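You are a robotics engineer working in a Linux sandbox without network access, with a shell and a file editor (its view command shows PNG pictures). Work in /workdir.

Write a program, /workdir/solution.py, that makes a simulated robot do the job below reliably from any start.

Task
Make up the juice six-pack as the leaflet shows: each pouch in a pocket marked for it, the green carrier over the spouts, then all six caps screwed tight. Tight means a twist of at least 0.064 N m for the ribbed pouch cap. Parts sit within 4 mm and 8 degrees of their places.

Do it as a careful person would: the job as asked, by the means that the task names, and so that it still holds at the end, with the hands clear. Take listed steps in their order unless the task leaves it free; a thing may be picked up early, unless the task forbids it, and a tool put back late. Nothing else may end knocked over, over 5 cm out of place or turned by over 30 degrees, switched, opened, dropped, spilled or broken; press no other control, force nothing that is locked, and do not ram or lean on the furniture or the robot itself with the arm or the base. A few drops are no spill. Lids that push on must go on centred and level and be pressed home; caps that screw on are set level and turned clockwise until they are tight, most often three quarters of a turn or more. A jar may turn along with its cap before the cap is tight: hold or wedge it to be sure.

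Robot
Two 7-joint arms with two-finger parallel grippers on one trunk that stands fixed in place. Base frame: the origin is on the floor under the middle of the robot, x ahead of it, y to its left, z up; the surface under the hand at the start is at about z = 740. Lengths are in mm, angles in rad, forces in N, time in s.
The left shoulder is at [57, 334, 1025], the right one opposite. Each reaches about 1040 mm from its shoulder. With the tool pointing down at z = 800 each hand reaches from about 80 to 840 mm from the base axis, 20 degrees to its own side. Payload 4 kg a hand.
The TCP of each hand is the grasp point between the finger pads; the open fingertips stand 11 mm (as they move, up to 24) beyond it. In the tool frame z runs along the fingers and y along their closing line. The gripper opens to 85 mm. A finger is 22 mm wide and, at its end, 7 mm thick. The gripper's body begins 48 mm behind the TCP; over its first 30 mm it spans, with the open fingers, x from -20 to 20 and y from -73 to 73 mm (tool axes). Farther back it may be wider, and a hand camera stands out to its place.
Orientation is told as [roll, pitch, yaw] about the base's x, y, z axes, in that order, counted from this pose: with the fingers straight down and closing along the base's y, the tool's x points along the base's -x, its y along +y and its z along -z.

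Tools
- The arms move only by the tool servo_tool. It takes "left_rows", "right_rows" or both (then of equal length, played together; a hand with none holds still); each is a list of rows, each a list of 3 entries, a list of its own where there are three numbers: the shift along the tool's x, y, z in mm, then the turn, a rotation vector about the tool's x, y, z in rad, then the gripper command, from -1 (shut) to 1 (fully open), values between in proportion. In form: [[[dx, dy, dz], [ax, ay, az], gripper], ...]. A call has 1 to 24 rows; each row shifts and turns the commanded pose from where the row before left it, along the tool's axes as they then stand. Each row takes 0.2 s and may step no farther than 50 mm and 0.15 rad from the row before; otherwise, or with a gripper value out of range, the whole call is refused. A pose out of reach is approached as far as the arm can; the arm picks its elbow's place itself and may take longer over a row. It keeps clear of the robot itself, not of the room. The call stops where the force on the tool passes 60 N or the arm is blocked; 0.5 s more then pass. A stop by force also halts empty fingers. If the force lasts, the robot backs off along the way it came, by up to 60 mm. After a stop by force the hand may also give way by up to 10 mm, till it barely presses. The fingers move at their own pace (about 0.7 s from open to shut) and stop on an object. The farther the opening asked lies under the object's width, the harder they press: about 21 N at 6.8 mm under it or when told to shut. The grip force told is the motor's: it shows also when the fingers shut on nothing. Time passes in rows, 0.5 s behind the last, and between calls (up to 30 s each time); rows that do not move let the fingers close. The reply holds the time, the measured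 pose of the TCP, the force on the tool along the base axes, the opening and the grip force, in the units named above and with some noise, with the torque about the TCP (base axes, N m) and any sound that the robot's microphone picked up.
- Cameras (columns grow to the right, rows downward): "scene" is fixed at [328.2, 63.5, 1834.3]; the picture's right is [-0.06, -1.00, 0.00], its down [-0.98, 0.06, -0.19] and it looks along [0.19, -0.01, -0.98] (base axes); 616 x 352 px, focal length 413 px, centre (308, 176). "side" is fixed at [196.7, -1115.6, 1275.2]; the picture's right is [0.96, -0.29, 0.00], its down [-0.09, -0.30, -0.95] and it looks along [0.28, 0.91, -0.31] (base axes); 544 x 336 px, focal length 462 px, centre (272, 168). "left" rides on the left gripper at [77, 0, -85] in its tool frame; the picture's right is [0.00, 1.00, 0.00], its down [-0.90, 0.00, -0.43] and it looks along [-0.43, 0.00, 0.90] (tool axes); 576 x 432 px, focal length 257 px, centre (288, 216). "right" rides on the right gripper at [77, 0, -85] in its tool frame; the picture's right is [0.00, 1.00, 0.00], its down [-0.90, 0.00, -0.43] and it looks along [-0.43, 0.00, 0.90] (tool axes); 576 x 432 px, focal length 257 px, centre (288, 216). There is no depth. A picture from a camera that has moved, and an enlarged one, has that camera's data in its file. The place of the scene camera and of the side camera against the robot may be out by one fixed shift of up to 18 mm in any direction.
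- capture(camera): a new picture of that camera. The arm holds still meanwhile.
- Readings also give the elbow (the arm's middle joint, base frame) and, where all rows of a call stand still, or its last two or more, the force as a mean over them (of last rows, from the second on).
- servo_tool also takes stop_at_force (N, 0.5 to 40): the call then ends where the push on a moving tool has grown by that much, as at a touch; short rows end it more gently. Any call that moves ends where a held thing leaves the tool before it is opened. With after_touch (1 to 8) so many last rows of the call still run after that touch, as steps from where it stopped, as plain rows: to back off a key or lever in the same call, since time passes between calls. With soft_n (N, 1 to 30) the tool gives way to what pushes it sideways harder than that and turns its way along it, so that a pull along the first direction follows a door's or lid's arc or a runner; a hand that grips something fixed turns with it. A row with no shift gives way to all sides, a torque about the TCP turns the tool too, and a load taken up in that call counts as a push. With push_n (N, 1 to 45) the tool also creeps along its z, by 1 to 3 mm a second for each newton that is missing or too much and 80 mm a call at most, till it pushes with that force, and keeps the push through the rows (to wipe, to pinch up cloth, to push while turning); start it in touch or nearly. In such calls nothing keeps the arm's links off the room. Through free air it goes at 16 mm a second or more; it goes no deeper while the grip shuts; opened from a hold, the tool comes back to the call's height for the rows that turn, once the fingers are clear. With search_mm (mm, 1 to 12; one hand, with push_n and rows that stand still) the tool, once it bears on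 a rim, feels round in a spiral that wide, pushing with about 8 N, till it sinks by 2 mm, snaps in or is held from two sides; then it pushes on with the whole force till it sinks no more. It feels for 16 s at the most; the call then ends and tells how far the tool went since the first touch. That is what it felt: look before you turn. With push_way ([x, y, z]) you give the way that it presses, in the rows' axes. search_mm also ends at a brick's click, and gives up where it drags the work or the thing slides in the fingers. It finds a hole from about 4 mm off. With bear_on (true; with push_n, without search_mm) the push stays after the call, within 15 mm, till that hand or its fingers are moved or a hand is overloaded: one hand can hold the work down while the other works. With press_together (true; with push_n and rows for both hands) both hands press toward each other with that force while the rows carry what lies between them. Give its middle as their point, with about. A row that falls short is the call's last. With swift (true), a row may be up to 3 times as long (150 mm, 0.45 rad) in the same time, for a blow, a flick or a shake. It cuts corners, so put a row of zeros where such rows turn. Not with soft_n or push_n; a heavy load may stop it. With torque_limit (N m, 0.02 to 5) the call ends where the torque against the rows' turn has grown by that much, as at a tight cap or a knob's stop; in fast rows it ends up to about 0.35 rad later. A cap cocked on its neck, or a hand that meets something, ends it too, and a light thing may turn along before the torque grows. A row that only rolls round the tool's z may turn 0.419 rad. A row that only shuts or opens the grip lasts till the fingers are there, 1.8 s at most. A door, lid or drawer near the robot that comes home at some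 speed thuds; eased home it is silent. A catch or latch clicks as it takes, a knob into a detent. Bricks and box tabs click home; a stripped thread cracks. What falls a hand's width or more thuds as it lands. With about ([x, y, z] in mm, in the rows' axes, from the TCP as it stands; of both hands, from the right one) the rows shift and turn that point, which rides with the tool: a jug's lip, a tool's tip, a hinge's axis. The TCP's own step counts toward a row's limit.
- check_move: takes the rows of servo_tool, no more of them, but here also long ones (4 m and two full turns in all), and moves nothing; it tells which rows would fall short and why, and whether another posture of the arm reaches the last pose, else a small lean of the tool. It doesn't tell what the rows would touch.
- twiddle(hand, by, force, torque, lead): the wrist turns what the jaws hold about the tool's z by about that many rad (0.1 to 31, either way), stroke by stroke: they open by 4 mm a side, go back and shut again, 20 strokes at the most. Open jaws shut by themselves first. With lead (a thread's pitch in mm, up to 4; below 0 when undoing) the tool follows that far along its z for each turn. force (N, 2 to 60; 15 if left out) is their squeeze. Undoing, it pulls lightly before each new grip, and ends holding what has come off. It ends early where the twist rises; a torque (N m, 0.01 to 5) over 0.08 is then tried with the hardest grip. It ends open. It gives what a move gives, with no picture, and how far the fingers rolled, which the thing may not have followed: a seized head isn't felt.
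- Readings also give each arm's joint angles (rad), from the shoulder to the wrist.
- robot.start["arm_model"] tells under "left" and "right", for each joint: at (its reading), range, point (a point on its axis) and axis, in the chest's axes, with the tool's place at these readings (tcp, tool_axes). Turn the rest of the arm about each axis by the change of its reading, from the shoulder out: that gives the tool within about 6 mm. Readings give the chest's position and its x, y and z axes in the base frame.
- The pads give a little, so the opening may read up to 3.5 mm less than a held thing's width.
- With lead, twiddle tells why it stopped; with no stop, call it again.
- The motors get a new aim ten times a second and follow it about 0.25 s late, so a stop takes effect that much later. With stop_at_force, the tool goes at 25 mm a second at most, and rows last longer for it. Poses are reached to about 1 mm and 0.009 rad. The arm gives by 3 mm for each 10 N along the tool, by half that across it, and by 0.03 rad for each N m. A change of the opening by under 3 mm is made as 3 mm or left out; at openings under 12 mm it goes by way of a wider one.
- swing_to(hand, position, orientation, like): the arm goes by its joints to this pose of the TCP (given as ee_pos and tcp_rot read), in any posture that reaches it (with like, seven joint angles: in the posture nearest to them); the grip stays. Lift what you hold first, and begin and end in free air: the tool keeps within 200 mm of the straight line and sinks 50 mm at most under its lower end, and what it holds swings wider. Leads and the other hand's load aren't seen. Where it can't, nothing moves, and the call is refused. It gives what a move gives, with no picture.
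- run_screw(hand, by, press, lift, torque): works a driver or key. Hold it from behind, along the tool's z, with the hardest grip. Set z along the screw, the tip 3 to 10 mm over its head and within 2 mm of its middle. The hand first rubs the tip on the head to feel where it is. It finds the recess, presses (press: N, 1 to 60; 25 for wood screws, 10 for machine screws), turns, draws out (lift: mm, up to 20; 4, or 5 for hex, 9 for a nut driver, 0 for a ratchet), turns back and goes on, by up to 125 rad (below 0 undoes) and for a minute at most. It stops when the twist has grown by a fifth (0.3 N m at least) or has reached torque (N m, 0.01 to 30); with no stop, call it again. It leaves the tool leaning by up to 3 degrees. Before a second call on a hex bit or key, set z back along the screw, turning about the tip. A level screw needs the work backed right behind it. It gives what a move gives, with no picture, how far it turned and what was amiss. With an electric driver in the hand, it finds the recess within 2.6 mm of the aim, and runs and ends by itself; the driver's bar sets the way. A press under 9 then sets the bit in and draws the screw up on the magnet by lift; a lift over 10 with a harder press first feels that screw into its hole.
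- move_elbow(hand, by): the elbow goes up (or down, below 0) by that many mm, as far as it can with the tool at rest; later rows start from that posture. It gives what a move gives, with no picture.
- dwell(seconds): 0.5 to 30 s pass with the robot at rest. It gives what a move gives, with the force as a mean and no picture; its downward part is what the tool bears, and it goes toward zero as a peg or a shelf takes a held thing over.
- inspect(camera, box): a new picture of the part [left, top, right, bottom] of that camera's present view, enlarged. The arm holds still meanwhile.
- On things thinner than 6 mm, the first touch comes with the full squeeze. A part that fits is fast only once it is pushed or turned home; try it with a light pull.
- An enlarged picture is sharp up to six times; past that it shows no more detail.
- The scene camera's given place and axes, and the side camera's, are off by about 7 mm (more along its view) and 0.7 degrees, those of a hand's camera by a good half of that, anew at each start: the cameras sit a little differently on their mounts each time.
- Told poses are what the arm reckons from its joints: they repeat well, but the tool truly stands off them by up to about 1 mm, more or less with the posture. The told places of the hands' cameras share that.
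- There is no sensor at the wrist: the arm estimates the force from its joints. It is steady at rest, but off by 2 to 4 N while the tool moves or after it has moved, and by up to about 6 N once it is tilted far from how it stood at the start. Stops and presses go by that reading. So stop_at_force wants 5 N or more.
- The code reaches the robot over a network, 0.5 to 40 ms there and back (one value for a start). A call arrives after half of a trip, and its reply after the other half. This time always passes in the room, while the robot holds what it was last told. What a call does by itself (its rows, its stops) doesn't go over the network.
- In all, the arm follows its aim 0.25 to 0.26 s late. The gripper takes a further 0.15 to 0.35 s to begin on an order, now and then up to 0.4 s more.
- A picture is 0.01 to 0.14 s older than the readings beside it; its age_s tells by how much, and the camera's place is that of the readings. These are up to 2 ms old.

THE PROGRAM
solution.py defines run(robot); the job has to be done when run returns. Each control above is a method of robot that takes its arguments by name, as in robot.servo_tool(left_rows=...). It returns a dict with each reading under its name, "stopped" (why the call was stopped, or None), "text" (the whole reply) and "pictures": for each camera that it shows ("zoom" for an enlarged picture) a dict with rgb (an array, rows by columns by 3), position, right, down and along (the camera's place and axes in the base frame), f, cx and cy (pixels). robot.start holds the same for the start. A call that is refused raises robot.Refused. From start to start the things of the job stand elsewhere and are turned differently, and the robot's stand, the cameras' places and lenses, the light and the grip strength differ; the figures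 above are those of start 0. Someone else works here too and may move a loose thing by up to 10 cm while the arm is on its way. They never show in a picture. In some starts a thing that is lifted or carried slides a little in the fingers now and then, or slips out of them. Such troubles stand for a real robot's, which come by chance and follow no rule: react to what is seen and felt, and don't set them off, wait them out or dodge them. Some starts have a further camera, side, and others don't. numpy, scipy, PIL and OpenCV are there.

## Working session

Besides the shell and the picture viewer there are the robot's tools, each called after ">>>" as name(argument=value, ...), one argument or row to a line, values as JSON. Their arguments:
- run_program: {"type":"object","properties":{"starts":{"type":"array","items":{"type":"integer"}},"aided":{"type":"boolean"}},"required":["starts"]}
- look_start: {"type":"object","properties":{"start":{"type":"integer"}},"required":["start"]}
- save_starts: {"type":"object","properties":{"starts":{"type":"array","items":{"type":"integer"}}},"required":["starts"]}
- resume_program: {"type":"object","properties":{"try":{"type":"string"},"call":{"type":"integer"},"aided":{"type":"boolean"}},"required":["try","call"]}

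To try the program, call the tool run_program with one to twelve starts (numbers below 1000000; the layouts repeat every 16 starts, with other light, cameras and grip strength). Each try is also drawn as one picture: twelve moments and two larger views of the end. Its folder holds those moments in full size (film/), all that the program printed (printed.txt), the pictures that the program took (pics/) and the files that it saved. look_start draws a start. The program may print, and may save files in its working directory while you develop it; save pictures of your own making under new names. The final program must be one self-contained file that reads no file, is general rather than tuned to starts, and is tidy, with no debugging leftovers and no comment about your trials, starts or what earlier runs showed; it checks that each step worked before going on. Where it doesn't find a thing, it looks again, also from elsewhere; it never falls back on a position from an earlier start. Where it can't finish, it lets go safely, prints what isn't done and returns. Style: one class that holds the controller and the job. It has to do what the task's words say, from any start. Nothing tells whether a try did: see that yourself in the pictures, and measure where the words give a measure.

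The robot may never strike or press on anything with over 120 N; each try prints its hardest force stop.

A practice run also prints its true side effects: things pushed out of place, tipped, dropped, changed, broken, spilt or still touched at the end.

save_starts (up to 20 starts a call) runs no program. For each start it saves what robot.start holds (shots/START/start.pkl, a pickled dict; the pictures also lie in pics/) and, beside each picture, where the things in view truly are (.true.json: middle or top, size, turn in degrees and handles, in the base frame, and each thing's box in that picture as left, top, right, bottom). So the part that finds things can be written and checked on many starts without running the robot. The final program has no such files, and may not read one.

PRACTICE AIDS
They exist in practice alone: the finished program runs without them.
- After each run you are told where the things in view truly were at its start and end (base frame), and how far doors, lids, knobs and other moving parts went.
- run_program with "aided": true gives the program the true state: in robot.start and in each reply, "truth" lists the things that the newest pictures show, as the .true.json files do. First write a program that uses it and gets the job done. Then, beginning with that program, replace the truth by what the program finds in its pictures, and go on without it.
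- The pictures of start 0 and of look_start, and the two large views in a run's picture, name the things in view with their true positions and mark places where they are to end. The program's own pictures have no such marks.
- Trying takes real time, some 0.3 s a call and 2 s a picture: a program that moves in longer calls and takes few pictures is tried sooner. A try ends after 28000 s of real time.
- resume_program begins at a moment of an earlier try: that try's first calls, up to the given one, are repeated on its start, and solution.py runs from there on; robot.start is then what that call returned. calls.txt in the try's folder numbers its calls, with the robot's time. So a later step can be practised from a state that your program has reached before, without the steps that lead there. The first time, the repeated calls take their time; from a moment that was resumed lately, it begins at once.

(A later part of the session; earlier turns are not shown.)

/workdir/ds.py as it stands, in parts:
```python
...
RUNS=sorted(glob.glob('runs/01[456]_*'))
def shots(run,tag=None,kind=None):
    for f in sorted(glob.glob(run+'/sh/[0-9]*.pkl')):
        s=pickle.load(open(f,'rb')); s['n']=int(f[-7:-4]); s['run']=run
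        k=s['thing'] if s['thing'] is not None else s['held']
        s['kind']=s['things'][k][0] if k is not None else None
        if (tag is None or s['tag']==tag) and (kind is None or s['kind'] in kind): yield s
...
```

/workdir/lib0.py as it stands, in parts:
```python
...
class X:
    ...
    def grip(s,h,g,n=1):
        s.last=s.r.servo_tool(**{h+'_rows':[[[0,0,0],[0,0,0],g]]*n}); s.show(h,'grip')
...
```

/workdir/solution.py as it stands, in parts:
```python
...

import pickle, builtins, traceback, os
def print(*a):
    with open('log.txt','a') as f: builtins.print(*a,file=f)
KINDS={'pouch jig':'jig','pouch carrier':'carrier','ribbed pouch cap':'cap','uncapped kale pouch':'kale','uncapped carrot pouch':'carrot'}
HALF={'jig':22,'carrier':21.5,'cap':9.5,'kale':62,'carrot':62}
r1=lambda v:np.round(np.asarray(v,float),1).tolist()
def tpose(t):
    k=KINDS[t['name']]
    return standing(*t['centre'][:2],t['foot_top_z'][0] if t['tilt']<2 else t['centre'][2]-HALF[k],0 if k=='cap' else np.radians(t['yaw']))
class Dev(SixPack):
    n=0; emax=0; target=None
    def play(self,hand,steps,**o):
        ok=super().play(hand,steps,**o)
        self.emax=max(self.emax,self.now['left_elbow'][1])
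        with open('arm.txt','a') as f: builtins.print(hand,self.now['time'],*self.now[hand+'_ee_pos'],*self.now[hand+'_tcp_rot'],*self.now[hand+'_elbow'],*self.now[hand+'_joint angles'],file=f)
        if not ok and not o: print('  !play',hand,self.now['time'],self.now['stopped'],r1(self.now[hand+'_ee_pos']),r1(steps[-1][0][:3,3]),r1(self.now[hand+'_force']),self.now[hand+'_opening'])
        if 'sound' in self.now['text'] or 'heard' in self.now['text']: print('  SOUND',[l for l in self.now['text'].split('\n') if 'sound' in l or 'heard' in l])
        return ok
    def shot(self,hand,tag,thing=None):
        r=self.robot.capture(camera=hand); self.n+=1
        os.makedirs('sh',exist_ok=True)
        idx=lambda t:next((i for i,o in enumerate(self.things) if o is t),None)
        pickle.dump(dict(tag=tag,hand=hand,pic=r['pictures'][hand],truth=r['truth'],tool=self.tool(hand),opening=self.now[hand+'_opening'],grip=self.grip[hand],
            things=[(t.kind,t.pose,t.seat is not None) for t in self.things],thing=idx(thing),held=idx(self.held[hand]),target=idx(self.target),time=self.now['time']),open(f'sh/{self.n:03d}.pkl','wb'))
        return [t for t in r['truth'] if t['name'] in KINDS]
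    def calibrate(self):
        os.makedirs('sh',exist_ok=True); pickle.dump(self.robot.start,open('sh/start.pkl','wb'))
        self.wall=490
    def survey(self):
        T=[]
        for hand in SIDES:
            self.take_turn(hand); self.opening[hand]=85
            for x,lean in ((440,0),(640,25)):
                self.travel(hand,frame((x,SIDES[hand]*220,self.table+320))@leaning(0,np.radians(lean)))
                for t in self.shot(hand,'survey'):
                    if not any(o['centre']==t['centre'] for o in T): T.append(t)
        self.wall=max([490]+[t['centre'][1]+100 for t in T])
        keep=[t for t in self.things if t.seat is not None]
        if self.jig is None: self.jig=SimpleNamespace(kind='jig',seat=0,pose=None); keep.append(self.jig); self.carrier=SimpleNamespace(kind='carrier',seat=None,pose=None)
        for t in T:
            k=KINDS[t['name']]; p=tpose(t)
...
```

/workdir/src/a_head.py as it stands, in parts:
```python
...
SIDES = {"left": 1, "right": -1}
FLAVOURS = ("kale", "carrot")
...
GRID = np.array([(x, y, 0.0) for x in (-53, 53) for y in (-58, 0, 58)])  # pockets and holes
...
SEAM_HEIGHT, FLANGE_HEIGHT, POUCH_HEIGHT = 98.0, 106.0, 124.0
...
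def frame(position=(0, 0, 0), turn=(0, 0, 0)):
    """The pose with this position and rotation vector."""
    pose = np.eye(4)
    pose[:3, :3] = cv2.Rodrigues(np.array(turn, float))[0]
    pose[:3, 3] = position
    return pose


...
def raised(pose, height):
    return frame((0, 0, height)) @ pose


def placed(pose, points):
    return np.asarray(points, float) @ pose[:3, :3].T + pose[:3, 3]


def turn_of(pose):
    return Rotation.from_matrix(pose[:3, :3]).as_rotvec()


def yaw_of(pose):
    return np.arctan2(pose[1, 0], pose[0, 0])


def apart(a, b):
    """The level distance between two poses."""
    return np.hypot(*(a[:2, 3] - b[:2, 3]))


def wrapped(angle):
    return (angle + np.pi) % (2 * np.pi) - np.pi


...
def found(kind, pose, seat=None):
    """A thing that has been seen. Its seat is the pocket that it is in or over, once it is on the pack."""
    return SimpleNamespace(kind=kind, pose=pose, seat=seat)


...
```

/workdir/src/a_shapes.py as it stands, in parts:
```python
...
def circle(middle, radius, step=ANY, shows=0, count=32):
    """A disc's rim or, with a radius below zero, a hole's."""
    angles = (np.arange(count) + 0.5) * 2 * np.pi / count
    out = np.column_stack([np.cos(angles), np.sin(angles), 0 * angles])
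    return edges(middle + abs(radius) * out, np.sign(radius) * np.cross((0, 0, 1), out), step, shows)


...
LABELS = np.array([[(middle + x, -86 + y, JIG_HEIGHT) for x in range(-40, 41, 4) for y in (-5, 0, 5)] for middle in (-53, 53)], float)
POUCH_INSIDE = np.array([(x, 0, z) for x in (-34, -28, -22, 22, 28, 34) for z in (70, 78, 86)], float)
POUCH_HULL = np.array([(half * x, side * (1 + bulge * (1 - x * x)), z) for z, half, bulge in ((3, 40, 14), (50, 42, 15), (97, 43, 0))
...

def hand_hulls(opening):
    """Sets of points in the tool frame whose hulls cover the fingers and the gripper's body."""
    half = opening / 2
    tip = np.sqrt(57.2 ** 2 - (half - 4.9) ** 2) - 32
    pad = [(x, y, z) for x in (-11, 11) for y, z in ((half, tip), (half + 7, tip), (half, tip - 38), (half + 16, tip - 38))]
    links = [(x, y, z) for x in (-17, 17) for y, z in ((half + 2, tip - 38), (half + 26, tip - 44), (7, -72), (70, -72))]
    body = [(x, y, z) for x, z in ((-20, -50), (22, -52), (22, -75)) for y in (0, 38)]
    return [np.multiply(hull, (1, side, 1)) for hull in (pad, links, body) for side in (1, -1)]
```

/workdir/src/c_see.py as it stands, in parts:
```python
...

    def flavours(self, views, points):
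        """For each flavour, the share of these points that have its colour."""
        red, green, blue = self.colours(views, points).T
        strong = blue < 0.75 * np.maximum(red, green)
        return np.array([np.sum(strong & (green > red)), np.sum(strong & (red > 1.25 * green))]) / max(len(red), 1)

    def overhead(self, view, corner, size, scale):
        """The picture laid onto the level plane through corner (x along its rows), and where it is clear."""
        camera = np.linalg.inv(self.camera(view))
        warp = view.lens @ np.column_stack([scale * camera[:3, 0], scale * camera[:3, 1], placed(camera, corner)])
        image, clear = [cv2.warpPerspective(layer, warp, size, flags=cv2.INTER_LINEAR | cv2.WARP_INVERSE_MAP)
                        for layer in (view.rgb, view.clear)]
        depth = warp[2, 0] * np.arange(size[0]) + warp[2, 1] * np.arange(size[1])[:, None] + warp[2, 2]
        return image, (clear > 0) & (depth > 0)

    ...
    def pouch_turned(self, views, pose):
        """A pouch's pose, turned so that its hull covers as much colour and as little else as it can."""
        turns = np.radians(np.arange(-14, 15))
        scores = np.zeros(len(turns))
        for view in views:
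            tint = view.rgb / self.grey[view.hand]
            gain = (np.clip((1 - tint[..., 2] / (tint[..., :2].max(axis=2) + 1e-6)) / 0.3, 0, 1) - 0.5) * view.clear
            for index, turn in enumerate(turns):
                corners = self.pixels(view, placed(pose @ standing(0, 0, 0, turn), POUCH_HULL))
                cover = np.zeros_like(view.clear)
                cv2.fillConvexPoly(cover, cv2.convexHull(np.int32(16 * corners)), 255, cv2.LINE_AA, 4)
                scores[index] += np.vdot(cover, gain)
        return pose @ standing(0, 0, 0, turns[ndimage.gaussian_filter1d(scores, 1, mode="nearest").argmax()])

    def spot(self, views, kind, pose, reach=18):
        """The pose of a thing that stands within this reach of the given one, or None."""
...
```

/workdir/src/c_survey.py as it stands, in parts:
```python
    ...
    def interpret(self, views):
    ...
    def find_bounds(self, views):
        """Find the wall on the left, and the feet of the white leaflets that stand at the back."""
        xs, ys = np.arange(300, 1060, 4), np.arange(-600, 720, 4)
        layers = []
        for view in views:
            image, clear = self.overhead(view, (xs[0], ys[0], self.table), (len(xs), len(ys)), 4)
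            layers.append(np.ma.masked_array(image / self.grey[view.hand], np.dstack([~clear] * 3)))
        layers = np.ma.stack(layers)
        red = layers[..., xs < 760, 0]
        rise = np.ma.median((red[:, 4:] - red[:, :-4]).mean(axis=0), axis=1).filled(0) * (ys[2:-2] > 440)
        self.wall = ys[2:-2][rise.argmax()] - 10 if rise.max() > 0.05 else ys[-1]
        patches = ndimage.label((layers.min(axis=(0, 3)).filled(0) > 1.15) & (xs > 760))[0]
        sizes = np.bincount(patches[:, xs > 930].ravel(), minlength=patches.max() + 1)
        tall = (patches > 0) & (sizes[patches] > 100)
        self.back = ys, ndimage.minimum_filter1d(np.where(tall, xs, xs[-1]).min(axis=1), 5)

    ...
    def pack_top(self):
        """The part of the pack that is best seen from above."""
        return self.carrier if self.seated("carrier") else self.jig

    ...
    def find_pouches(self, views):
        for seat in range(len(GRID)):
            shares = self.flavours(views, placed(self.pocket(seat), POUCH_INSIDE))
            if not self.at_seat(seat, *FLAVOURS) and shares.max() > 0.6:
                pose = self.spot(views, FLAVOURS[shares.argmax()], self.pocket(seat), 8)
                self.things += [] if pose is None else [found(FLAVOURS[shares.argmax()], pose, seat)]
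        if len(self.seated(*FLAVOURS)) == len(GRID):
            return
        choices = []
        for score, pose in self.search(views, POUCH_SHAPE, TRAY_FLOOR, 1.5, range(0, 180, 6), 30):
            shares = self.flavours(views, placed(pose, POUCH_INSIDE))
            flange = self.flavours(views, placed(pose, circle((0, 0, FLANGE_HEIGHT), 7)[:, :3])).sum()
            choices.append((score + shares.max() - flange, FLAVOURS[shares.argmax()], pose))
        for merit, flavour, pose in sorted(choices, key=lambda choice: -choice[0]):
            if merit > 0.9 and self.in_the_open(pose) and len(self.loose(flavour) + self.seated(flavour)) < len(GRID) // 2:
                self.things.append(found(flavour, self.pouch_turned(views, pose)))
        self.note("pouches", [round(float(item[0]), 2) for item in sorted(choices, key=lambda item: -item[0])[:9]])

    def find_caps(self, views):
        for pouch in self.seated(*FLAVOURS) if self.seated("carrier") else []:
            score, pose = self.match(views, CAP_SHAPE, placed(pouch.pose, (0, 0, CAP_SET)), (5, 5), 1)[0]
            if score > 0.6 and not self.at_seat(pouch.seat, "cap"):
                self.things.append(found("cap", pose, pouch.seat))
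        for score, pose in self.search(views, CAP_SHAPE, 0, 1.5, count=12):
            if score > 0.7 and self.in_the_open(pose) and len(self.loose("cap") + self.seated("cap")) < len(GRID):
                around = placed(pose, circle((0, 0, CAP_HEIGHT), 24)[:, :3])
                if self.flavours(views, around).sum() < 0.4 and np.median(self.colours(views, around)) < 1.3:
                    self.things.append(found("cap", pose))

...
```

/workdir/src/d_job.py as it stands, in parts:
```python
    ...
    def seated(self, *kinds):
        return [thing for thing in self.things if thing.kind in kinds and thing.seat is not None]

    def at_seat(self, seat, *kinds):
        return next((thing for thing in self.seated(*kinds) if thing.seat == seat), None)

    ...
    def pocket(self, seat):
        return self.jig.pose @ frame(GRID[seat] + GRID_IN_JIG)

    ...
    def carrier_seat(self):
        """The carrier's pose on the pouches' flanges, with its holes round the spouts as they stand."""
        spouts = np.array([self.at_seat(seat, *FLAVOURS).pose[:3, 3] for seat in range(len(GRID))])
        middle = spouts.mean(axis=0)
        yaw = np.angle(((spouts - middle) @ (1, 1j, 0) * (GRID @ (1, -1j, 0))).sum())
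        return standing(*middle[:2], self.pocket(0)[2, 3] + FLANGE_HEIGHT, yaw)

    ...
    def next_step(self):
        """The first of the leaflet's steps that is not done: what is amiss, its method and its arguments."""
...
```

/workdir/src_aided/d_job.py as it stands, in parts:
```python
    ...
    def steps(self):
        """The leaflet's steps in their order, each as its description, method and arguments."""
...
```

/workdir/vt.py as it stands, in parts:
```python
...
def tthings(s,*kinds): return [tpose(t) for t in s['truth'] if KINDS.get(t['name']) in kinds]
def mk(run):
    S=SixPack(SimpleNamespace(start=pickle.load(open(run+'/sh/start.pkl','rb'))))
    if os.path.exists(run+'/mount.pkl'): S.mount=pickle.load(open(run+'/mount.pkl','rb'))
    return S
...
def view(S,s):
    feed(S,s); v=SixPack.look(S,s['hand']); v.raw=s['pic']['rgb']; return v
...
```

```bash
cd /workdir && python3 - <<'E'
s=open('src/a_shapes.py').read()
s=s.replace("[(x, 0, z) for x in (-34, -28, -22, 22, 28, 34) for z in (70, 78, 86)]","[(x, y, z) for x in (-30, -24, -18, 18, 24, 30) for y in (-5, 5) for z in (30, 50, 70)]")
s=s.replace('''

def hand_hulls''','''

def coloured(colours):
    """How far these colours are from grey toward green or orange, from 0 to 1."""
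    return np.clip((1 - colours[..., 2] / (colours[..., :2].max(axis=-1) + 1e-6)) / 0.3, 0, 1)


def hand_hulls''')
open('src/a_shapes.py','w').write(s)
s=open('src/c_see.py').read()
a=s.index("    def flavours("); b=s.index("    def overhead(")
s=s[:a]+'''    def tint(self, views, points):
        """How coloured these points are, and which flavour's colour theirs is the nearer to."""
        colours = self.colours(views, points)
        red, green, blue = colours.sum(axis=0)
        return coloured(colours).sum() / max(len(colours), 1), FLAVOURS[int(red - green > (green - blue) / 2)]

'''+s[b:]
s=s.replace('''            tint = view.rgb / self.grey[view.hand]
            gain = (np.clip((1 - tint[..., 2] / (tint[..., :2].max(axis=2) + 1e-6)) / 0.3, 0, 1) - 0.5) * view.clear
''','''            gain = (coloured(view.rgb / self.grey[view.hand]) - 0.5) * view.clear
''')
open('src/c_see.py','w').write(s)
s=open('src/c_survey.py').read()
s=s.replace('''            shares = self.flavours(views, placed(self.pocket(seat), POUCH_INSIDE))
            if not self.at_seat(seat, *FLAVOURS) and shares.max() > 0.6:
                pose = self.spot(views, FLAVOURS[shares.argmax()], self.pocket(seat), 8)
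                self.things += [] if pose is None else [found(FLAVOURS[shares.argmax()], pose, seat)]
''','''            strength, flavour = self.tint(views, placed(self.pocket(seat), POUCH_INSIDE[POUCH_INSIDE[:, 2] > 60]))
            if not self.at_seat(seat, *FLAVOURS) and strength > 0.4:
                pose = self.spot(views, flavour, self.pocket(seat), 8)
                self.things += [] if pose is None else [found(flavour, pose, seat)]
''')
s=s.replace('''            shares = self.flavours(views, placed(pose, POUCH_INSIDE))
            flange = self.flavours(views, placed(pose, circle((0, 0, FLANGE_HEIGHT), 7)[:, :3])).sum()
            choices.append((score + shares.max() - flange, FLAVOURS[shares.argmax()], pose))
''','''            strength, flavour = self.tint(views, placed(pose, POUCH_INSIDE))
            on_flange = self.tint(views, placed(pose, circle((0, 0, FLANGE_HEIGHT), 7)[:, :3]))[0]
            choices.append((2 * score + strength - on_flange, flavour, pose))
''').replace("merit > 0.9","merit > 1.35")
s=s.replace("self.flavours(views, around).sum() < 0.4","self.tint(views, around)[0] < 0.5")
s=s.replace("ndimage.minimum_filter1d(np.where(tall, xs, xs[-1]).min(axis=1), 5)","ndimage.grey_opening(np.where(tall, xs, xs[-1]).min(axis=1), 41)")
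open('src/c_survey.py','w').write(s)

open('src/dev.py','w').write('''

import pickle, builtins, traceback, os
def print(*a):
    with open('log.txt','a') as f: builtins.print(*a,file=f)
    if a and str(a[0]).startswith(('Not done','The six')): builtins.print(*a)
KINDS={'pouch jig':'jig','pouch carrier':'carrier','ribbed pouch cap':'cap','uncapped kale pouch':'kale','uncapped carrot pouch':'carrot'}
HALF={'jig':22,'carrier':21.5,'cap':9.5,'kale':62,'carrot':62}
r1=lambda v:np.round(np.asarray(v,float),1).tolist()
r2=lambda v:np.round(np.asarray(v,float),2).tolist()
class Tap:
    def __init__(s,robot): s.r=robot; s.last=None
    def __getattr__(s,k): return getattr(s.r,k)
    def capture(s,camera): s.last=s.r.capture(camera=camera); return s.last
class Dev(SixPack):
    n=0; truth=(); tag=''
    def err(self,kind,pose):
        c=placed(pose,(0,0,HALF[kind])); T=[t for t in self.truth if KINDS.get(t['name'])==kind]
        if not T: return ''
        t=min(T,key=lambda t:np.linalg.norm(t['centre']-c))
        return f"err {r1(c-t['centre'])}"+('' if kind=='cap' else f" {np.degrees(wrapped(2*(yaw_of(pose)-np.radians(t['yaw'])))/2):.1f}")+(f" TILT {t['tilt']}" if t['tilt']>1 else '')
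    def note(self,what,*a):
        if what=='spot': self.sp=r2(a[1:]); return
        if what=='inhand':
            th,sh,p,q=a; d=np.linalg.inv(p)@q
            print('  inhand',self.n,th.kind,r2(sh),r1(d[:3,3]),r1(np.degrees(turn_of(d))),self.err(th.kind,q))
        elif what=='inspect':
            th,sh,q=a; ref=self.carrier_seat() if th.kind=='carrier' else self.pocket(th.seat)
            if self.seated('carrier') and th.kind!='carrier': ref=raised(self.carrier.pose@frame(GRID[th.seat]),-106)
            print('   insp',self.n,th.kind,th.seat,r2(sh),r1(q[:3,3]-ref[:3,3]),r1(np.degrees(np.arccos(min(q[2,2],1)))),self.err(th.kind,q))
        elif what=='tw': print('  tw',r1(np.degrees(a[0])),self.now.get('fingers rolled'),(self.now['stopped'] or '')[:25])
        elif what=='step': print('STEP',a[0],self.now['time'])
        else: print(' ',what,*a)
    def play(self,hand,steps,**o):
        ok=super().play(hand,steps,**o)
        if not ok and not o: print('  !play',hand,self.now['time'],self.now['stopped'],r1(self.now[hand+'_ee_pos']),r1(steps[-1][0][:3,3]),r1(self.now[hand+'_force']),self.now[hand+'_opening'])
        if 'sound' in self.now['text'] or 'heard' in self.now['text']: print('  SOUND',[l for l in self.now['text'].split('\\n') if 'sound' in l or 'heard' in l])
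        return ok
    def look(self,hand):
        v=super().look(hand); r=self.robot.last; self.n+=1; self.truth=r.get('truth',())
        os.makedirs('sh',exist_ok=True)
        idx=lambda t:next((i for i,o in enumerate(self.things) if o is t),None)
        pic=dict(r['pictures'][hand]); pic['png']=cv2.imencode('.png',np.asarray(pic.pop('rgb'),np.uint8))[1]
        pickle.dump(dict(tag=self.tag,hand=hand,pic=pic,truth=self.truth,tool=v.tool,opening=v.opening,grip=self.grip[hand],mount=self.mount,grey=self.grey,
            things=[(t.kind,t.pose,t.seat) for t in self.things],thing=idx(self.subject),held=idx(self.held[hand]),time=self.now['time']),open(f'sh/{self.n:03d}.pkl','wb'))
        self.alltruth=getattr(self,'alltruth',[])+list(self.truth)
        return v
    subject=None
    def survey(self):
        self.tag,self.subject,self.alltruth='survey',None,[]
        super().survey(); self.truth=self.alltruth
        print('survey',self.n,self.now['time'],len(self.things),self.wall,self.table,[r2(np.r_[m[:3,3],np.degrees(turn_of(m))]) for m in self.mount.values()] if self.surveys==1 else '')
        print('   ',' | '.join(f"{t.kind}{'' if t.seat is None else t.seat} {self.err(t.kind,t.pose)[4:] or r1(t.pose[:2,3])}" for t in self.things))
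    def locate(self,hand,thing,turn=False):
        self.tag,self.subject='locate',thing; p=thing.pose
        ok=super().locate(hand,thing,turn)
        print('  loc' if ok else '  !LOC',self.n,thing.kind,self.sp,r1((thing.pose-p)[:2,3]),self.err(thing.kind,thing.pose))
        return ok
    def sight(self,hand,over):
        self.tag,self.subject='sight',None; p=self.pack_top().pose
        ok=super().sight(hand,over); t=self.pack_top()
        if over: print('  sight' if ok else '  !SIGHT',self.n,t.kind,self.sp,r1((t.pose-p)[:2,3]),r1(np.degrees(wrapped(yaw_of(t.pose)-yaw_of(p)))),self.err(t.kind,t.pose))
        return ok
    def inspect(self,*a):
        self.tag,self.subject='inspect',None; p=self.pack_top().pose
        ok=super().inspect(*a); t=self.pack_top()
        print('  inspect' if ok else '  !INSPECT',self.n,t.kind,self.sp,r1((t.pose-p)[:2,3]),self.err(t.kind,t.pose))
        return ok
    def lower(self,hand,goal):
        s=super().lower(hand,goal)
        if self.held[hand] or s>0: print('  lower',r1(s),r1(self.now[hand+'_force']),(self.now['stopped'] or '')[:40])
        return s
    def take(self,thing,plan):
        ok=super().take(thing,plan); hand=plan.hand
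        print('  take' if ok else '  !TAKE',thing.kind,hand,r1(thing.pose[:2,3]),'cost',r1(plan.cost),'lean',round(np.degrees(np.arccos(-plan.grip[2,2]))),self.now[hand+'_opening'],self.now[hand+'_finger_force'])
        return ok
    def tuck_elbow(self,hand):
        e=self.now[hand+'_elbow']; super().tuck_elbow(hand)
        if e[1]>self.wall-95: print('  tuck',e,self.now[hand+'_elbow'],self.wall)
def run(robot):
    os.makedirs('sh',exist_ok=True); pickle.dump({k:v for k,v in robot.start.items() if k!='pictures'},open('sh/start.pkl','wb'))
    d=Dev(Tap(robot))
    try: d.run()
    except Exception: print(traceback.format_exc()); builtins.print('EXCEPTION')
    print('end',d.now['time'])
''')
open('mkdev.sh','w').write('cat src/a_head.py src/a_shapes.py src/b_ctrl.py src/c_see.py src/c_survey.py src/d_job.py src/dev.py > solution.py; python3 -m pyflakes solution.py 2>/dev/null || python3 -c "import solution"\n')
s=open('ds.py').read()
s=s.replace("s['run']=run\n","s['run']=run\n        if 'png' in s['pic']: s['pic']['rgb']=cv2.imdecode(s['pic']['png'],1)\n")
open('ds.py','w').write(s)
E
sh mkdev.sh; cat > q.py <<'E'
from vt import *
RR=[r for r in RUNS if not r.endswith('015_start13')]
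for run in RR[::3]:
    S=mk(run); ref=S.mount; S.mount={h:np.eye(4) for h in SIDES}; A=list(shots(run))[:4]; V=[view(S,s) for s in A]
    t=time.time(); S.overview=V; S.interpret(V); out=[]
    for th in S.things:
        P=min([p for s in A for p in tthings(s,th.kind)],key=lambda p:apart(p,th.pose))
        out.append(f'{th.kind[:3]}{apart(P,th.pose):.1f}'+(f',{np.degrees(wrapped(2*(yaw_of(P)-yaw_of(th.pose)))/2):.0f}' if th.kind!='cap' else ''))
    print(run[5:],len(S.things),' '.join(out),round(time.time()-t,1),S.next_step()[0])
E
python3 q.py
```

```text
014_start1 14 jig0.3,0 car1.4,-0 kal0.5,0 car1.6,-3 kal1.1,2 car1.0,3 kal0.0,1 car1.0,-3 cap2.5 cap1.4 cap1.8 cap0.5 cap1.1 cap0.0 6.1 a cap is out of reach
015_start6 13 jig1.2,-0 car0.2,0 car1.6,-1 car1.0,0 car1.1,-1 kal1.1,1 kal0.5,-2 cap1.1 cap1.5 cap2.1 cap1.5 cap2.1 cap1.5 8.9 pocket 3 lacks its kale pouch
016_start12 14 jig0.7,0 car0.3,-0 kal0.5,-1 car1.5,2 car1.1,-2 car1.1,-1 kal1.1,2 kal1.1,1 cap0.5 cap1.0 cap1.1 cap1.1 cap1.0 cap0.5 9.0 a cap is out of reach
016_start15 14 jig0.3,-0 car0.1,-1 kal0.5,-2 car0.7,-1 car0.5,0 kal0.7,1 car1.1,-2 kal0.7,0 cap0.5 cap0.0 cap1.1 cap1.1 cap1.6 cap0.7 8.2 a cap is out of reach
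016_start5 14 jig0.4,-0 car1.3,-0 car1.1,0 car0.5,0 kal0.5,1 kal1.1,0 car1.8,-1 kal1.0,1 cap0.0 cap0.7 cap0.7 cap0.5 cap1.1 cap0.0 6.5 pocket 3 lacks its kale pouch
016_start9 14 jig2.4,0 car2.2,0 car3.0,0 car3.6,1 car2.7,-1 kal3.2,0 kal3.6,-1 kal2.7,-2 cap2.7 cap3.6 cap3.8 cap3.6 cap3.2 cap4.0 7.0 pocket 3 lacks its kale pouch
```

>>> run_program(
  starts=[1,6,8,13],
  aided=true,
)

```text
start 1: the program ran to its end; ended at 375 s after 178 calls; force stops 0; side effects: none; picture: runs/018_start1/film.png
truly, at the start (base frame, mm): pouch jig middle [705.0, 91.0, 762.0], turned -88.0 degrees; uncapped kale pouch middle [580.0, -258.0, 806.0], turned -86.0 degrees; uncapped kale pouch middle [650.0, -258.0, 806.0], turned -91.0 degrees; uncapped kale pouch middle [720.0, -257.0, 806.0], turned -88.0 degrees; uncapped carrot pouch middle [579.0, -138.0, 806.0], turned -92.0 degrees; uncapped carrot pouch middle [649.0, -138.0, 806.0], turned -87.0 degrees; uncapped carrot pouch middle [719.0, -137.0, 806.0], turned -89.0 degrees; pouch carrier middle [718.0, 343.0, 761.0], turned -68.0 degrees; ribbed pouch cap middle [519.0, 48.0, 749.0], turned -34.0 degrees; ribbed pouch cap middle [528.0, 269.0, 749.0], turned 160.0 degrees; ribbed pouch cap middle [455.0, 304.0, 749.0], turned -175.0 degrees; ribbed pouch cap middle [601.0, 480.0, 749.0], turned 129.0 degrees; ribbed pouch cap middle [539.0, 117.0, 749.0], turned 147.0 degrees; ribbed pouch cap middle [880.0, 14.0, 749.0], turned -174.0 degrees; pouch tray middle [649.0, -198.0, 748.0], turned -89.0 degrees; cheese potato middle [623.0, -426.0, 764.0], turned 1.0 degrees
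truly, at the end (base frame, mm): pouch jig middle [705.0, 91.0, 762.0], turned -88.0 degrees; uncapped kale pouch middle [580.0, -258.0, 806.0], turned -86.0 degrees; uncapped kale pouch middle [650.0, -258.0, 806.0], turned -91.0 degrees; uncapped kale pouch middle [714.0, -255.0, 806.0], turned -88.0 degrees; uncapped carrot pouch middle [579.0, -138.0, 806.0], turned -92.0 degrees; uncapped carrot pouch middle [649.0, -138.0, 806.0], turned -87.0 degrees; uncapped carrot pouch middle [719.0, -137.0, 806.0], turned -89.0 degrees; pouch carrier middle [718.0, 343.0, 761.0], turned -68.0 degrees; ribbed pouch cap middle [519.0, 48.0, 749.0], turned -34.0 degrees; ribbed pouch cap middle [528.0, 269.0, 749.0], turned 160.0 degrees; ribbed pouch cap middle [455.0, 304.0, 749.0], turned -175.0 degrees; ribbed pouch cap middle [601.0, 480.0, 749.0], turned 129.0 degrees; ribbed pouch cap middle [539.0, 117.0, 749.0], turned 147.0 degrees; ribbed pouch cap middle [381.0, 201.0, 749.0], turned -134.0 degrees; cheese potato middle [625.0, -594.0, 764.0], turned -177.0 degrees; cheese potato middle [625.0, -508.0, 764.0], turned 176.0 degrees
Not done: pocket 3 lacks its kale pouch; the steps after that were left.

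start 6: the program ran to its end; ended at 1099 s after 554 calls; force stops 0; side effects: none; picture: runs/018_start6/film.png
truly, at the start (base frame, mm): pouch jig middle [651.0, -8.0, 762.0], turned -92.0 degrees; uncapped kale pouch middle [465.0, -354.0, 806.0], turned -83.0 degrees; uncapped kale pouch middle [534.0, -349.0, 806.0], turned -88.0 degrees; uncapped kale pouch middle [604.0, -344.0, 806.0], turned -85.0 degrees; uncapped carrot pouch middle [456.0, -234.0, 806.0], turned -89.0 degrees; uncapped carrot pouch middle [526.0, -229.0, 806.0], turned -84.0 degrees; uncapped carrot pouch middle [596.0, -224.0, 806.0], turned -86.0 degrees; pouch carrier middle [599.0, 253.0, 761.0], turned -85.0 degrees; ribbed pouch cap middle [407.0, -66.0, 749.0], turned -159.0 degrees; ribbed pouch cap middle [478.0, -49.0, 749.0], turned 4.0 degrees; ribbed pouch cap middle [431.0, 375.0, 749.0], turned -38.0 degrees; ribbed pouch cap middle [512.0, 117.0, 749.0], turned -13.0 degrees; ribbed pouch cap middle [463.0, 112.0, 749.0], turned 163.0 degrees; ribbed pouch cap middle [350.0, 99.0, 749.0], turned -2.0 degrees; pouch tray middle [530.0, -289.0, 748.0], turned -86.0 degrees; leaflet middle [896.0, 212.0, 873.0], turned -90.0 degrees
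truly, at the end (base frame, mm): pouch jig middle [651.0, -8.0, 762.0], turned -92.0 degrees; uncapped kale pouch middle [604.0, 47.0, 816.0], turned -94.0 degrees; uncapped kale pouch middle [662.0, 45.0, 816.0], turned -97.0 degrees; uncapped kale pouch middle [720.0, 43.0, 816.0], turned -95.0 degrees; uncapped carrot pouch middle [601.0, -59.0, 816.0], turned -92.0 degrees; uncapped carrot pouch middle [659.0, -60.0, 816.0], turned -95.0 degrees; uncapped carrot pouch middle [718.0, -62.0, 816.0], turned -94.0 degrees; pouch carrier middle [662.0, -8.0, 881.0], turned -91.0 degrees; ribbed pouch cap middle [662.0, 45.0, 873.0], turned 9.0 degrees; ribbed pouch cap middle [720.0, 43.0, 873.0], turned -157.0 degrees; ribbed pouch cap middle [431.0, 375.0, 749.0], turned -45.0 degrees; ribbed pouch cap middle [604.0, 47.0, 873.0], turned 165.0 degrees; ribbed pouch cap middle [659.0, -60.0, 873.0], turned -29.0 degrees; ribbed pouch cap middle [718.0, -62.0, 873.0], turned 163.0 degrees; cheese potato middle [523.0, -525.0, 764.0], turned 1.0 degrees; cheese potato middle [525.0, -608.0, 764.0], turned 176.0 degrees
Not done: the pouch in pocket 4 has no cap; the steps after that were left.

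start 8: the program ran to its end; ended at 786 s after 370 calls; force stops 0; side effects: none; picture: runs/018_start8/film.png
truly, at the start (base frame, mm): pouch jig middle [562.0, 159.0, 762.0], turned 177.0 degrees; uncapped kale pouch middle [644.0, -206.0, 806.0], turned -71.0 degrees; uncapped kale pouch middle [711.0, -187.0, 806.0], turned -76.0 degrees; uncapped kale pouch middle [779.0, -168.0, 806.0], turned -73.0 degrees; uncapped carrot pouch middle [611.0, -90.0, 806.0], turned -77.0 degrees; uncapped carrot pouch middle [679.0, -71.0, 806.0], turned -72.0 degrees; uncapped carrot pouch middle [746.0, -52.0, 806.0], turned -74.0 degrees; pouch carrier middle [665.0, 375.0, 761.0], turned 85.0 degrees; ribbed pouch cap middle [501.0, 442.0, 749.0], turned -97.0 degrees; ribbed pouch cap middle [406.0, 104.0, 749.0], turned -120.0 degrees; ribbed pouch cap middle [515.0, 494.0, 749.0], turned -104.0 degrees; ribbed pouch cap middle [363.0, 410.0, 749.0], turned 146.0 degrees; ribbed pouch cap middle [611.0, 545.0, 749.0], turned -5.0 degrees; ribbed pouch cap middle [706.0, 144.0, 749.0], turned -78.0 degrees; cheese potato middle [525.0, -544.0, 764.0], turned -177.0 degrees; cheese potato middle [525.0, -458.0, 764.0], turned 176.0 degrees
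truly, at the end (base frame, mm): pouch jig middle [562.0, 159.0, 762.0], turned 177.0 degrees; uncapped kale pouch middle [611.0, 88.0, 816.0], turned -7.0 degrees; uncapped kale pouch middle [613.0, 146.0, 816.0], turned -7.0 degrees; uncapped kale pouch middle [617.0, 204.0, 816.0], turned -6.0 degrees; uncapped carrot pouch middle [506.0, 95.0, 816.0], turned -6.0 degrees; uncapped carrot pouch middle [508.0, 152.0, 816.0], turned -7.0 degrees; uncapped carrot pouch middle [511.0, 210.0, 816.0], turned -7.0 degrees; pouch carrier middle [562.0, 149.0, 881.0], turned -3.0 degrees; ribbed pouch cap middle [511.0, 210.0, 873.0], turned 50.0 degrees; ribbed pouch cap middle [508.0, 152.0, 873.0], turned 67.0 degrees; ribbed pouch cap middle [611.0, 88.0, 873.0], turned 2.0 degrees; ribbed pouch cap middle [613.0, 146.0, 873.0], turned -69.0 degrees; ribbed pouch cap middle [617.0, 204.0, 873.0], turned 141.0 degrees; ribbed pouch cap middle [506.0, 95.0, 873.0], turned 50.0 degrees; cheese potato middle [525.0, -544.0, 764.0], turned -177.0 degrees; cheese potato middle [525.0, -458.0, 764.0], turned 176.0 degrees
The six-pack is made up.

start 13: the program ran to its end; ended at 841 s after 401 calls; force stops 0; side effects: none; picture: runs/018_start13/film.png
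truly, at the start (base frame, mm): pouch jig middle [678.0, -14.0, 762.0], turned -23.0 degrees; uncapped kale pouch middle [625.0, -379.0, 806.0], turned -80.0 degrees; uncapped kale pouch middle [694.0, -370.0, 806.0], turned -85.0 degrees; uncapped kale pouch middle [764.0, -361.0, 806.0], turned -82.0 degrees; uncapped carrot pouch middle [609.0, -260.0, 806.0], turned -86.0 degrees; uncapped carrot pouch middle [679.0, -251.0, 806.0], turned -81.0 degrees; uncapped carrot pouch middle [748.0, -242.0, 806.0], turned -83.0 degrees; pouch carrier middle [737.0, 215.0, 761.0], turned -90.0 degrees; ribbed pouch cap middle [579.0, 352.0, 749.0], turned -127.0 degrees; ribbed pouch cap middle [428.0, 274.0, 749.0], turned 0.0 degrees; ribbed pouch cap middle [494.0, 50.0, 749.0], turned 19.0 degrees; ribbed pouch cap middle [461.0, 209.0, 749.0], turned -3.0 degrees; ribbed pouch cap middle [445.0, 348.0, 749.0], turned -14.0 degrees; ribbed pouch cap middle [470.0, 117.0, 749.0], turned 34.0 degrees; cheese potato middle [575.0, -694.0, 764.0], turned -177.0 degrees; cheese potato middle [575.0, -608.0, 764.0], turned 176.0 degrees
truly, at the end (base frame, mm): pouch jig middle [678.0, -14.0, 762.0], turned -23.0 degrees; uncapped kale pouch middle [611.0, -37.0, 816.0], turned -28.0 degrees; uncapped kale pouch middle [633.0, 16.0, 816.0], turned -27.0 degrees; uncapped kale pouch middle [656.0, 69.0, 816.0], turned -27.0 degrees; uncapped carrot pouch middle [709.0, -80.0, 816.0], turned -26.0 degrees; uncapped carrot pouch middle [731.0, -25.0, 816.0], turned -26.0 degrees; uncapped carrot pouch middle [754.0, 28.0, 816.0], turned -26.0 degrees; pouch carrier middle [683.0, -4.0, 881.0], turned 157.0 degrees; ribbed pouch cap middle [633.0, 16.0, 873.0], turned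 20.0 degrees; ribbed pouch cap middle [656.0, 69.0, 873.0], turned 166.0 degrees; ribbed pouch cap middle [754.0, 28.0, 873.0], turned -143.0 degrees; ribbed pouch cap middle [731.0, -25.0, 873.0], turned 154.0 degrees; ribbed pouch cap middle [611.0, -37.0, 873.0], turned 132.0 degrees; ribbed pouch cap middle [709.0, -80.0, 873.0], turned 172.0 degrees; cheese potato middle [573.0, -525.0, 764.0], turned 1.0 degrees; cheese potato middle [575.0, -608.0, 764.0], turned 176.0 degrees
The six-pack is made up.
```

```bash
cd /workdir; ls runs | tail -8; head -60 runs/018_start1/log.txt | cut -c1-330
```

```text
016_start5
016_start7
016_start8
016_start9
018_start1
018_start13
018_start6
018_start8
  labels 0.82839745 0.04456796128913832 -0.3563309235862954
  pouches [2.29, 2.07, 2.05, 2.01, 1.94, 1.65, 1.47, 1.46, 1.23]
survey 6 34.8 14 598 740.0 [[2.74, 1.09, -6.57, 0.15, -0.16, 0.13], [-1.32, 2.32, -9.05, -0.32, -0.03, -0.13]]
    jig [-0.1, 1.1, 0.0] -0.3 | carrier [-0.9, 1.0, 0.5] -0.1 | kale [-0.5, 0.0, 0.0] 1.0 | kale [-1.0, 0.5, 0.0] 0.0 | carrot [0.0, 0.5, 0.0] 0.0 | carrot [-1.0, 0.0, 0.0] 1.0 | kale [0.0, 0.0, 0.0] 0.0 | carrot [-0.5, 1.5, 0.0] -1.0 | cap [-1.0, 0.0, 0.5] | cap [-0.5, 1.0, 0.5] | cap [-1.0, -0.5, 0.5] | cap [-1.5, 0.0, 0.5] | 
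STEP a cap is out of reach 34.8
  loc 7 cap [0.99, 1.0] [-0.1, -0.6] err [-0.6, 0.4, 0.5]
  loc 8 cap [0.96, 1.0] [0.0, -0.0] err [-0.6, 0.3, 0.5]
  take cap right [879.4, 14.3] cost 0.7 lean 40 27.6 30.7
  inhand 9 cap 0.95 [0.2, -0.1, 0.7] [0.0, 0.0, -0.0] err [-0.1, -1.1, 0.3]
  lower 0.0 [1.6, 0.6, 2.8] 
  loc 10 cap [0.97, 1.0] [0.4, 0.1] err [-0.6, -0.9, 0.5]
STEP pocket 3 lacks its kale pouch 72.7
  loc 11 kale [0.57, 0.94] [-0.2, -0.3] err [-1.2, 0.2, 0.0] 0.0
  loc 12 kale [0.52, 0.88] [-0.0, 0.1] err [-1.2, 0.2, 0.0] 0.0
  take kale right [718.8, -256.8] cost 2.2 lean 40 7.2 30.6
  !SIGHT 13 jig [0.16, 0.28] [0.0, 0.0] 0.0 err [-0.1, 1.1, 0.0] -0.3
  lower 0.0 [0.3, 0.1, 5.7] 
  pouches [2.2, 2.19, 2.15, 2.02, 1.93, 1.87, 1.44, 1.43, 1.15]
survey 19 127.3 14 598 740.0 
    jig [-0.1, 1.2, 0.0] -0.3 | carrier [-0.9, 1.1, 0.5] -0.1 | carrot [0.0, 0.5, 0.0] 0.0 | kale [-0.5, 0.5, 0.0] 3.0 | kale [-0.5, 0.0, 0.0] 1.0 | carrot [-0.5, 1.5, 0.0] -1.0 | kale [0.0, 0.0, 0.0] -2.0 | carrot [-1.0, 0.0, 0.0] 1.0 | cap [-1.0, 0.0, 0.5] | cap [-1.0, -0.5, 0.5] | cap [-1.0, 0.0, 0.5] | cap [-2.0, 0.0, 0.5] |
STEP pocket 3 lacks its kale pouch 127.3
  loc 20 kale [0.56, 0.97] [0.1, 0.3] err [-0.4, 0.8, 0.0] 1.0
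  loc 21 kale [0.53, 0.81] [-0.0, -0.1] err [-0.4, 0.7, 0.0] 1.0
  take kale right [717.6, -256.3] cost 2.3 lean 40 7.2 30.6
  !SIGHT 22 jig [0.17, 0.25] [0.0, 0.0] 0.0 err [-0.1, 1.2, 0.0] -0.3
  lower 0.0 [-0.3, -1.0, 4.2] 
  pouches [2.28, 2.08, 1.99, 1.92, 1.89, 1.66, 1.48, 1.38, 1.07]
survey 28 185.4 14 598 740.0 
    jig [-0.3, 1.3, -0.0] -0.3 | carrier [-0.9, 1.0, 0.5] -0.2 | kale [-0.5, 0.0, 0.0] 1.0 | kale [0.5, 0.5, 0.0] 2.0 | carrot [-1.0, 0.0, 0.0] 0.0 | carrot [0.0, 0.5, 0.0] 0.0 | kale [0.0, 0.0, 0.0] 1.0 | carrot [-0.5, 1.5, 0.0] -1.0 | cap [-1.0, 0.0, 0.5] | cap [-1.0, 0.0, 0.5] | cap [-1.0, -0.5, 0.5] | cap [-1.5, 0.0, 0.5] | 
STEP pocket 3 lacks its kale pouch 185.4
  loc 29 kale [0.55, 0.97] [-0.9, 0.0] err [-0.4, 0.5, 0.0] 0.0
  loc 30 kale [0.52, 0.94] [-0.1, 0.1] err [-0.5, 0.6, 0.0] 0.0
  take kale right [719.5, -256.4] cost 2.3 lean 40 7.2 30.3
  !SIGHT 31 jig [0.18, 0.24] [0.0, 0.0] 0.0 err [-0.3, 1.3, -0.0] -0.3
  lower 5.1 [0.2, -0.6, -0.3] stopped in row 2 (right hand): the force
  pouches [2.21, 2.09, 2.07, 1.92, 1.9, 1.69, 1.48, 1.44, 1.2]
survey 37 245.5 14 598 740.0 
    jig [-0.3, 1.2, -0.0] -0.3 | carrier [-0.9, 1.1, 0.5] -0.1 | kale [-0.5, 0.0, 0.0] 0.0 | carrot [-1.0, 0.0, 0.0] 0.0 | carrot [-1.5, 0.5, 0.0] -2.0 | kale [0.0, 0.0, 0.0] 1.0 | kale [0.0, 0.5, 0.0] 1.0 | carrot [-0.5, 1.5, 0.0] 0.0 | cap [-1.0, 0.0, 0.5] | cap [-1.0, 0.0, 0.5] | cap [-1.5, 0.0, 0.5] | cap [-2.0, 0.0, 0.5] | 
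STEP pocket 3 lacks its kale pouch 245.5
  loc 38 kale [0.55, 0.94] [-0.5, 0.3] err [-0.5, 0.8, 0.0] 0.0
  loc 39 kale [0.53, 0.94] [-0.3, -0.3] err [-0.8, 0.6, 0.0] 0.0
  take kale right [718.2, -256.4] cost 2.2 lean 40 7.2 31.1
  !SIGHT 40 jig [0.17, 0.24] [0.0, 0.0] 0.0 err [-0.3, 1.2, -0.0] -0.3
  lower 5.4 [-1.1, -0.8, 1.4] stopped in row 2 (right hand): the force
  pouches [2.18, 2.18, 2.13, 1.99, 1.9, 1.87, 1.48, 1.44, 1.31]
survey 46 305.4 14 598 740.0 
    jig [-0.3, 1.4, 0.0] -0.2 | carrier [-0.9, 1.3, 0.5] -0.1 | kale [-0.5, -0.5, 0.0] 3.0 | kale [-0.5, 0.0, 0.0] 1.0 | carrot [0.0, 0.5, 0.0] 0.0 | kale [0.0, 0.0, 0.0] -2.0 | carrot [-1.0, 0.0, 0.0] 1.0 | carrot [-0.5, 1.5, 0.0] -1.0 | cap [-1.0, -0.5, 0.5] | cap [-1.0, 0.0, 0.5] | cap [-1.0, 0.0, 0.5] | cap [-2.0, 0.0, 0.5] 
STEP pocket 3 lacks its kale pouch 305.4
  loc 47 kale [0.53, 0.97] [-0.9, 0.4] err [-1.4, -0.1, 0.0] 0.0
  loc 48 kale [0.5, 0.91] [0.2, -0.1] err [-1.2, -0.1, 0.0] 0.0
  take kale right [716.8, -256.1] cost 2.3 lean 40 7.2 30.8
  !SIGHT 49 jig [0.18, 0.23] [0.0, 0.0] 0.0 err [-0.3, 1.4, 0.0] -0.2
  lower 5.3 [0.1, -0.5, -0.2] stopped in row 2 (right hand): the force
  pouches [2.17, 2.08, 2.05, 1.97, 1.95, 1.74, 1.53, 1.42, 1.21]
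survey 55 364.4 14 598 740.0 
    jig [-0.4, 1.1, 0.0] -0.3 | carrier [-0.9, 1.0, 0.5] -0.1 | kale [-0.5, 0.0, 0.0] 0.0 | carrot [-1.5, 0.5, 0.0] 0.0 | carrot [-1.0, 0.0, 0.0] 0.0 | kale [-1.0, 0.0, 0.0] 1.0 | kale [-1.5, 1.5, 0.0] 1.0 | carrot [-0.5, 1.5, 0.0] 0.0 | cap [-1.0, 0.0, 0.5] | cap [-1.0, 0.0, 0.5] | cap [-1.5, 0.0, 0.5] | cap [-2.0, 0.0, 0.5] | 
Not done: pocket 3 lacks its kale pouch; the steps after that were left.
end 375.4
```

```bash
cd /workdir && head -5 runs/018_start6/log.txt | cut -c1-400; grep -n "STEP\|!" runs/018_start6/log.txt | cut -c1-160 | head -50; tail -32 runs/018_start6/log.txt | cut -c1-200
```

```text
  labels 0.8228592 0.011649952079709647 -0.4062846132226894
  pouches [2.21, 2.06, 2.04, 2.02, 1.86, 1.85, 1.17, 1.17, 1.09]
survey 6 33.4 14 498 740.0 [[0.44, -0.44, -0.71, 0.17, 0.17, -0.37], [6.72, 1.27, -2.7, -0.17, -0.04, 0.13]]
    jig [-0.8, 0.4, 0.0] 0.2 | carrier [-0.5, 0.4, 0.5] -0.1 | carrot [-1.0, 0.0, 0.0] 0.0 | carrot [0.0, 0.5, 0.0] 2.0 | kale [-0.5, 0.5, 0.0] 1.0 | carrot [-0.5, 1.0, 0.0] -1.0 | kale [-1.0, 0.0, 0.0] 0.0 | kale [-1.0, 1.0, 0.0] -1.0 | cap [-0.5, 1.0, 0.5] | cap [-0.5, 0.5, 0.5] | cap [0.0, 0.0, 0.5] | cap [0.0, 0.0, 0.5] | cap [0.0, 1.5, 0.5] | cap [0.0, 0.0, 0.5]
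STEP pocket 3 lacks its kale pouch 33.4
5:STEP pocket 3 lacks its kale pouch 33.4
12:STEP pocket 2 lacks its kale pouch 64.5
19:STEP pocket 1 lacks its kale pouch 88.0
26:STEP pocket 6 lacks its carrot pouch 111.5
33:STEP pocket 5 lacks its carrot pouch 132.2
40:STEP pocket 4 lacks its carrot pouch 152.8
47:STEP the carrier is not over the spouts 173.7
68:STEP the pouch in pocket 3 has no cap 207.6
76:STEP the cap over pocket 3 is not tight 230.0
87:STEP the pouch in pocket 6 has no cap 302.7
92:  !SIGHT 47 carrier [0.17, 0.42] [0.0, 0.0] 0.0 err [-0.3, -1.0, 0.5] 0.4
96:STEP the pouch in pocket 6 has no cap 354.9
97:  !LOC 54 cap [0.35, 0.05] [0.0, 0.0] err [-24.0, 37.0, -0.5]
98:  !TAKE cap right [350.0, 99.0] cost 0.7 lean 10 46.0 0.0
101:STEP the pouch in pocket 6 has no cap 381.2
106:  !SIGHT 63 carrier [0.16, 0.4] [0.0, 0.0] 0.0 err [0.1, 0.1, 0.5] 0.4
110:STEP the pouch in pocket 6 has no cap 434.0
118:STEP the cap over pocket 6 is not tight 457.9
129:STEP the pouch in pocket 2 has no cap 526.5
137:STEP the cap over pocket 2 is not tight 548.6
149:STEP the pouch in pocket 5 has no cap 634.1
157:STEP the cap over pocket 5 is not tight 655.5
168:STEP the pouch in pocket 1 has no cap 725.6
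176:STEP the cap over pocket 1 is not tight 745.7
187:STEP the pouch in pocket 4 has no cap 816.1
192:  !SIGHT 100 carrier [0.32, 0.36] [0.0, 0.0] 0.0 err [-0.8, 0.7, 0.5] -0.2
196:STEP the pouch in pocket 4 has no cap 872.4
201:  !SIGHT 109 carrier [0.33, 0.36] [0.0, 0.0] 0.0 err [-0.4, 0.3, 0.5] 0.0
205:STEP the pouch in pocket 4 has no cap 927.8
210:  !SIGHT 118 carrier [0.34, 0.39] [0.0, 0.0] 0.0 err [-0.1, -0.1, 0.5] -0.3
214:STEP the pouch in pocket 4 has no cap 983.5
219:  !SIGHT 127 carrier [0.32, 0.37] [0.0, 0.0] 0.0 err [-0.1, 0.3, 0.5] -0.0
223:STEP the pouch in pocket 4 has no cap 1039.8
228:  !SIGHT 136 carrier [0.33, 0.36] [0.0, 0.0] 0.0 err [-0.4, -0.0, 0.5] -0.1
  lower 4.2 [0.0, -1.1, 0.9] stopped in row 2 (left hand): the force 
survey 115 927.8 14 498 740.0 
    jig [1.4, -0.4, -0.0] 0.8 | carrier0 [-0.1, -0.1, 0.5] -0.3 | carrot3 [0.8, -0.9, -0.0] 0.8 | carrot5 [0.6, -0.1, -0.0] 2.8 | kale2 [0.4, -0.6, -0.0] 3.8 | carrot4 [1.3, -0.8, -0.0] 3.8 | kale0 [0
STEP the pouch in pocket 4 has no cap 927.8
  loc 116 cap [0.94, 0.97] [-0.2, -0.4] err [0.3, -0.4, 0.5]
  loc 117 cap [0.69, 0.66] [0.3, -0.2] err [0.6, -0.6, 0.5]
  take cap left [432.6, 374.4] cost 1.1 lean 0 27.2 22.1
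  inhand 118 cap 0.47 [0.2, -0.2, -0.3] [0.0, 0.0, 0.0] err [0.6, -1.8, -0.6]
  !SIGHT 118 carrier [0.34, 0.39] [0.0, 0.0] 0.0 err [-0.1, -0.1, 0.5] -0.3
  lower 4.8 [-0.7, -0.1, 1.6] stopped in row 2 (left hand): the force 
survey 124 983.5 14 498 740.0 
    jig [1.4, -0.0, -0.0] 1.1 | carrier0 [-0.1, 0.3, 0.5] -0.0 | carrot3 [1.1, -0.7, -0.0] 1.1 | carrot5 [0.9, 0.5, -0.0] 3.1 | kale2 [0.2, 0.1, -0.0] 4.1 | carrot4 [1.5, -0.4, -0.0] 4.1 | kale0 [0.0,
STEP the pouch in pocket 4 has no cap 983.5
  loc 125 cap [0.95, 0.97] [0.1, -0.9] err [0.6, -0.9, 0.5]
  loc 126 cap [0.64, 0.69] [0.3, 0.1] err [0.9, -0.8, 0.5]
  take cap left [432.9, 374.2] cost 1.1 lean 0 27.2 21.8
  inhand 127 cap 0.42 [0.7, -0.2, -0.9] [0.0, 0.0, 0.0] err [-0.4, -1.7, -0.4]
  !SIGHT 127 carrier [0.32, 0.37] [0.0, 0.0] 0.0 err [-0.1, 0.3, 0.5] -0.0
  lower 5.1 [-1.3, -0.4, 0.7] stopped in row 2 (left hand): the force 
survey 133 1039.8 14 498 740.0 
    jig [1.1, -0.3, -0.0] 1.0 | carrier0 [-0.4, -0.0, 0.5] -0.1 | carrot3 [0.7, -0.9, -0.0] 1.0 | carrot5 [0.5, 0.1, -0.0] 3.0 | kale2 [0.0, -0.4, -0.0] 4.0 | carrot4 [1.2, -0.7, -0.0] 4.0 | kale0 [-0
STEP the pouch in pocket 4 has no cap 1039.8
  loc 134 cap [0.93, 0.97] [0.3, 0.2] err [0.3, -1.3, 0.5]
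  loc 135 cap [0.74, 0.75] [0.4, 0.1] err [0.7, -1.2, 0.5]
  take cap left [431.7, 373.8] cost 1.1 lean 0 27.2 22.0
  inhand 136 cap 0.44 [-0.1, -0.2, 0.1] [0.0, 0.0, 0.0] err [0.0, -1.3, -0.2]
  !SIGHT 136 carrier [0.33, 0.36] [0.0, 0.0] 0.0 err [-0.4, -0.0, 0.5] -0.1
  lower 5.5 [-0.7, -1.1, 2.8] stopped in row 2 (left hand): the force 
survey 142 1094.1 14 498 740.0 
    jig [1.0, 0.3, -0.0] 1.2 | carrier0 [-0.5, 0.6, 0.5] 0.1 | carrot3 [0.8, -0.5, -0.0] 1.2 | carrot5 [0.6, 1.0, -0.0] 3.2 | kale2 [-0.3, 0.5, -0.0] 4.2 | carrot4 [1.3, -0.0, -0.0] 4.2 | kale0 [-0.5,
Not done: the pouch in pocket 4 has no cap; the steps after that were left.
end 1098.8
```

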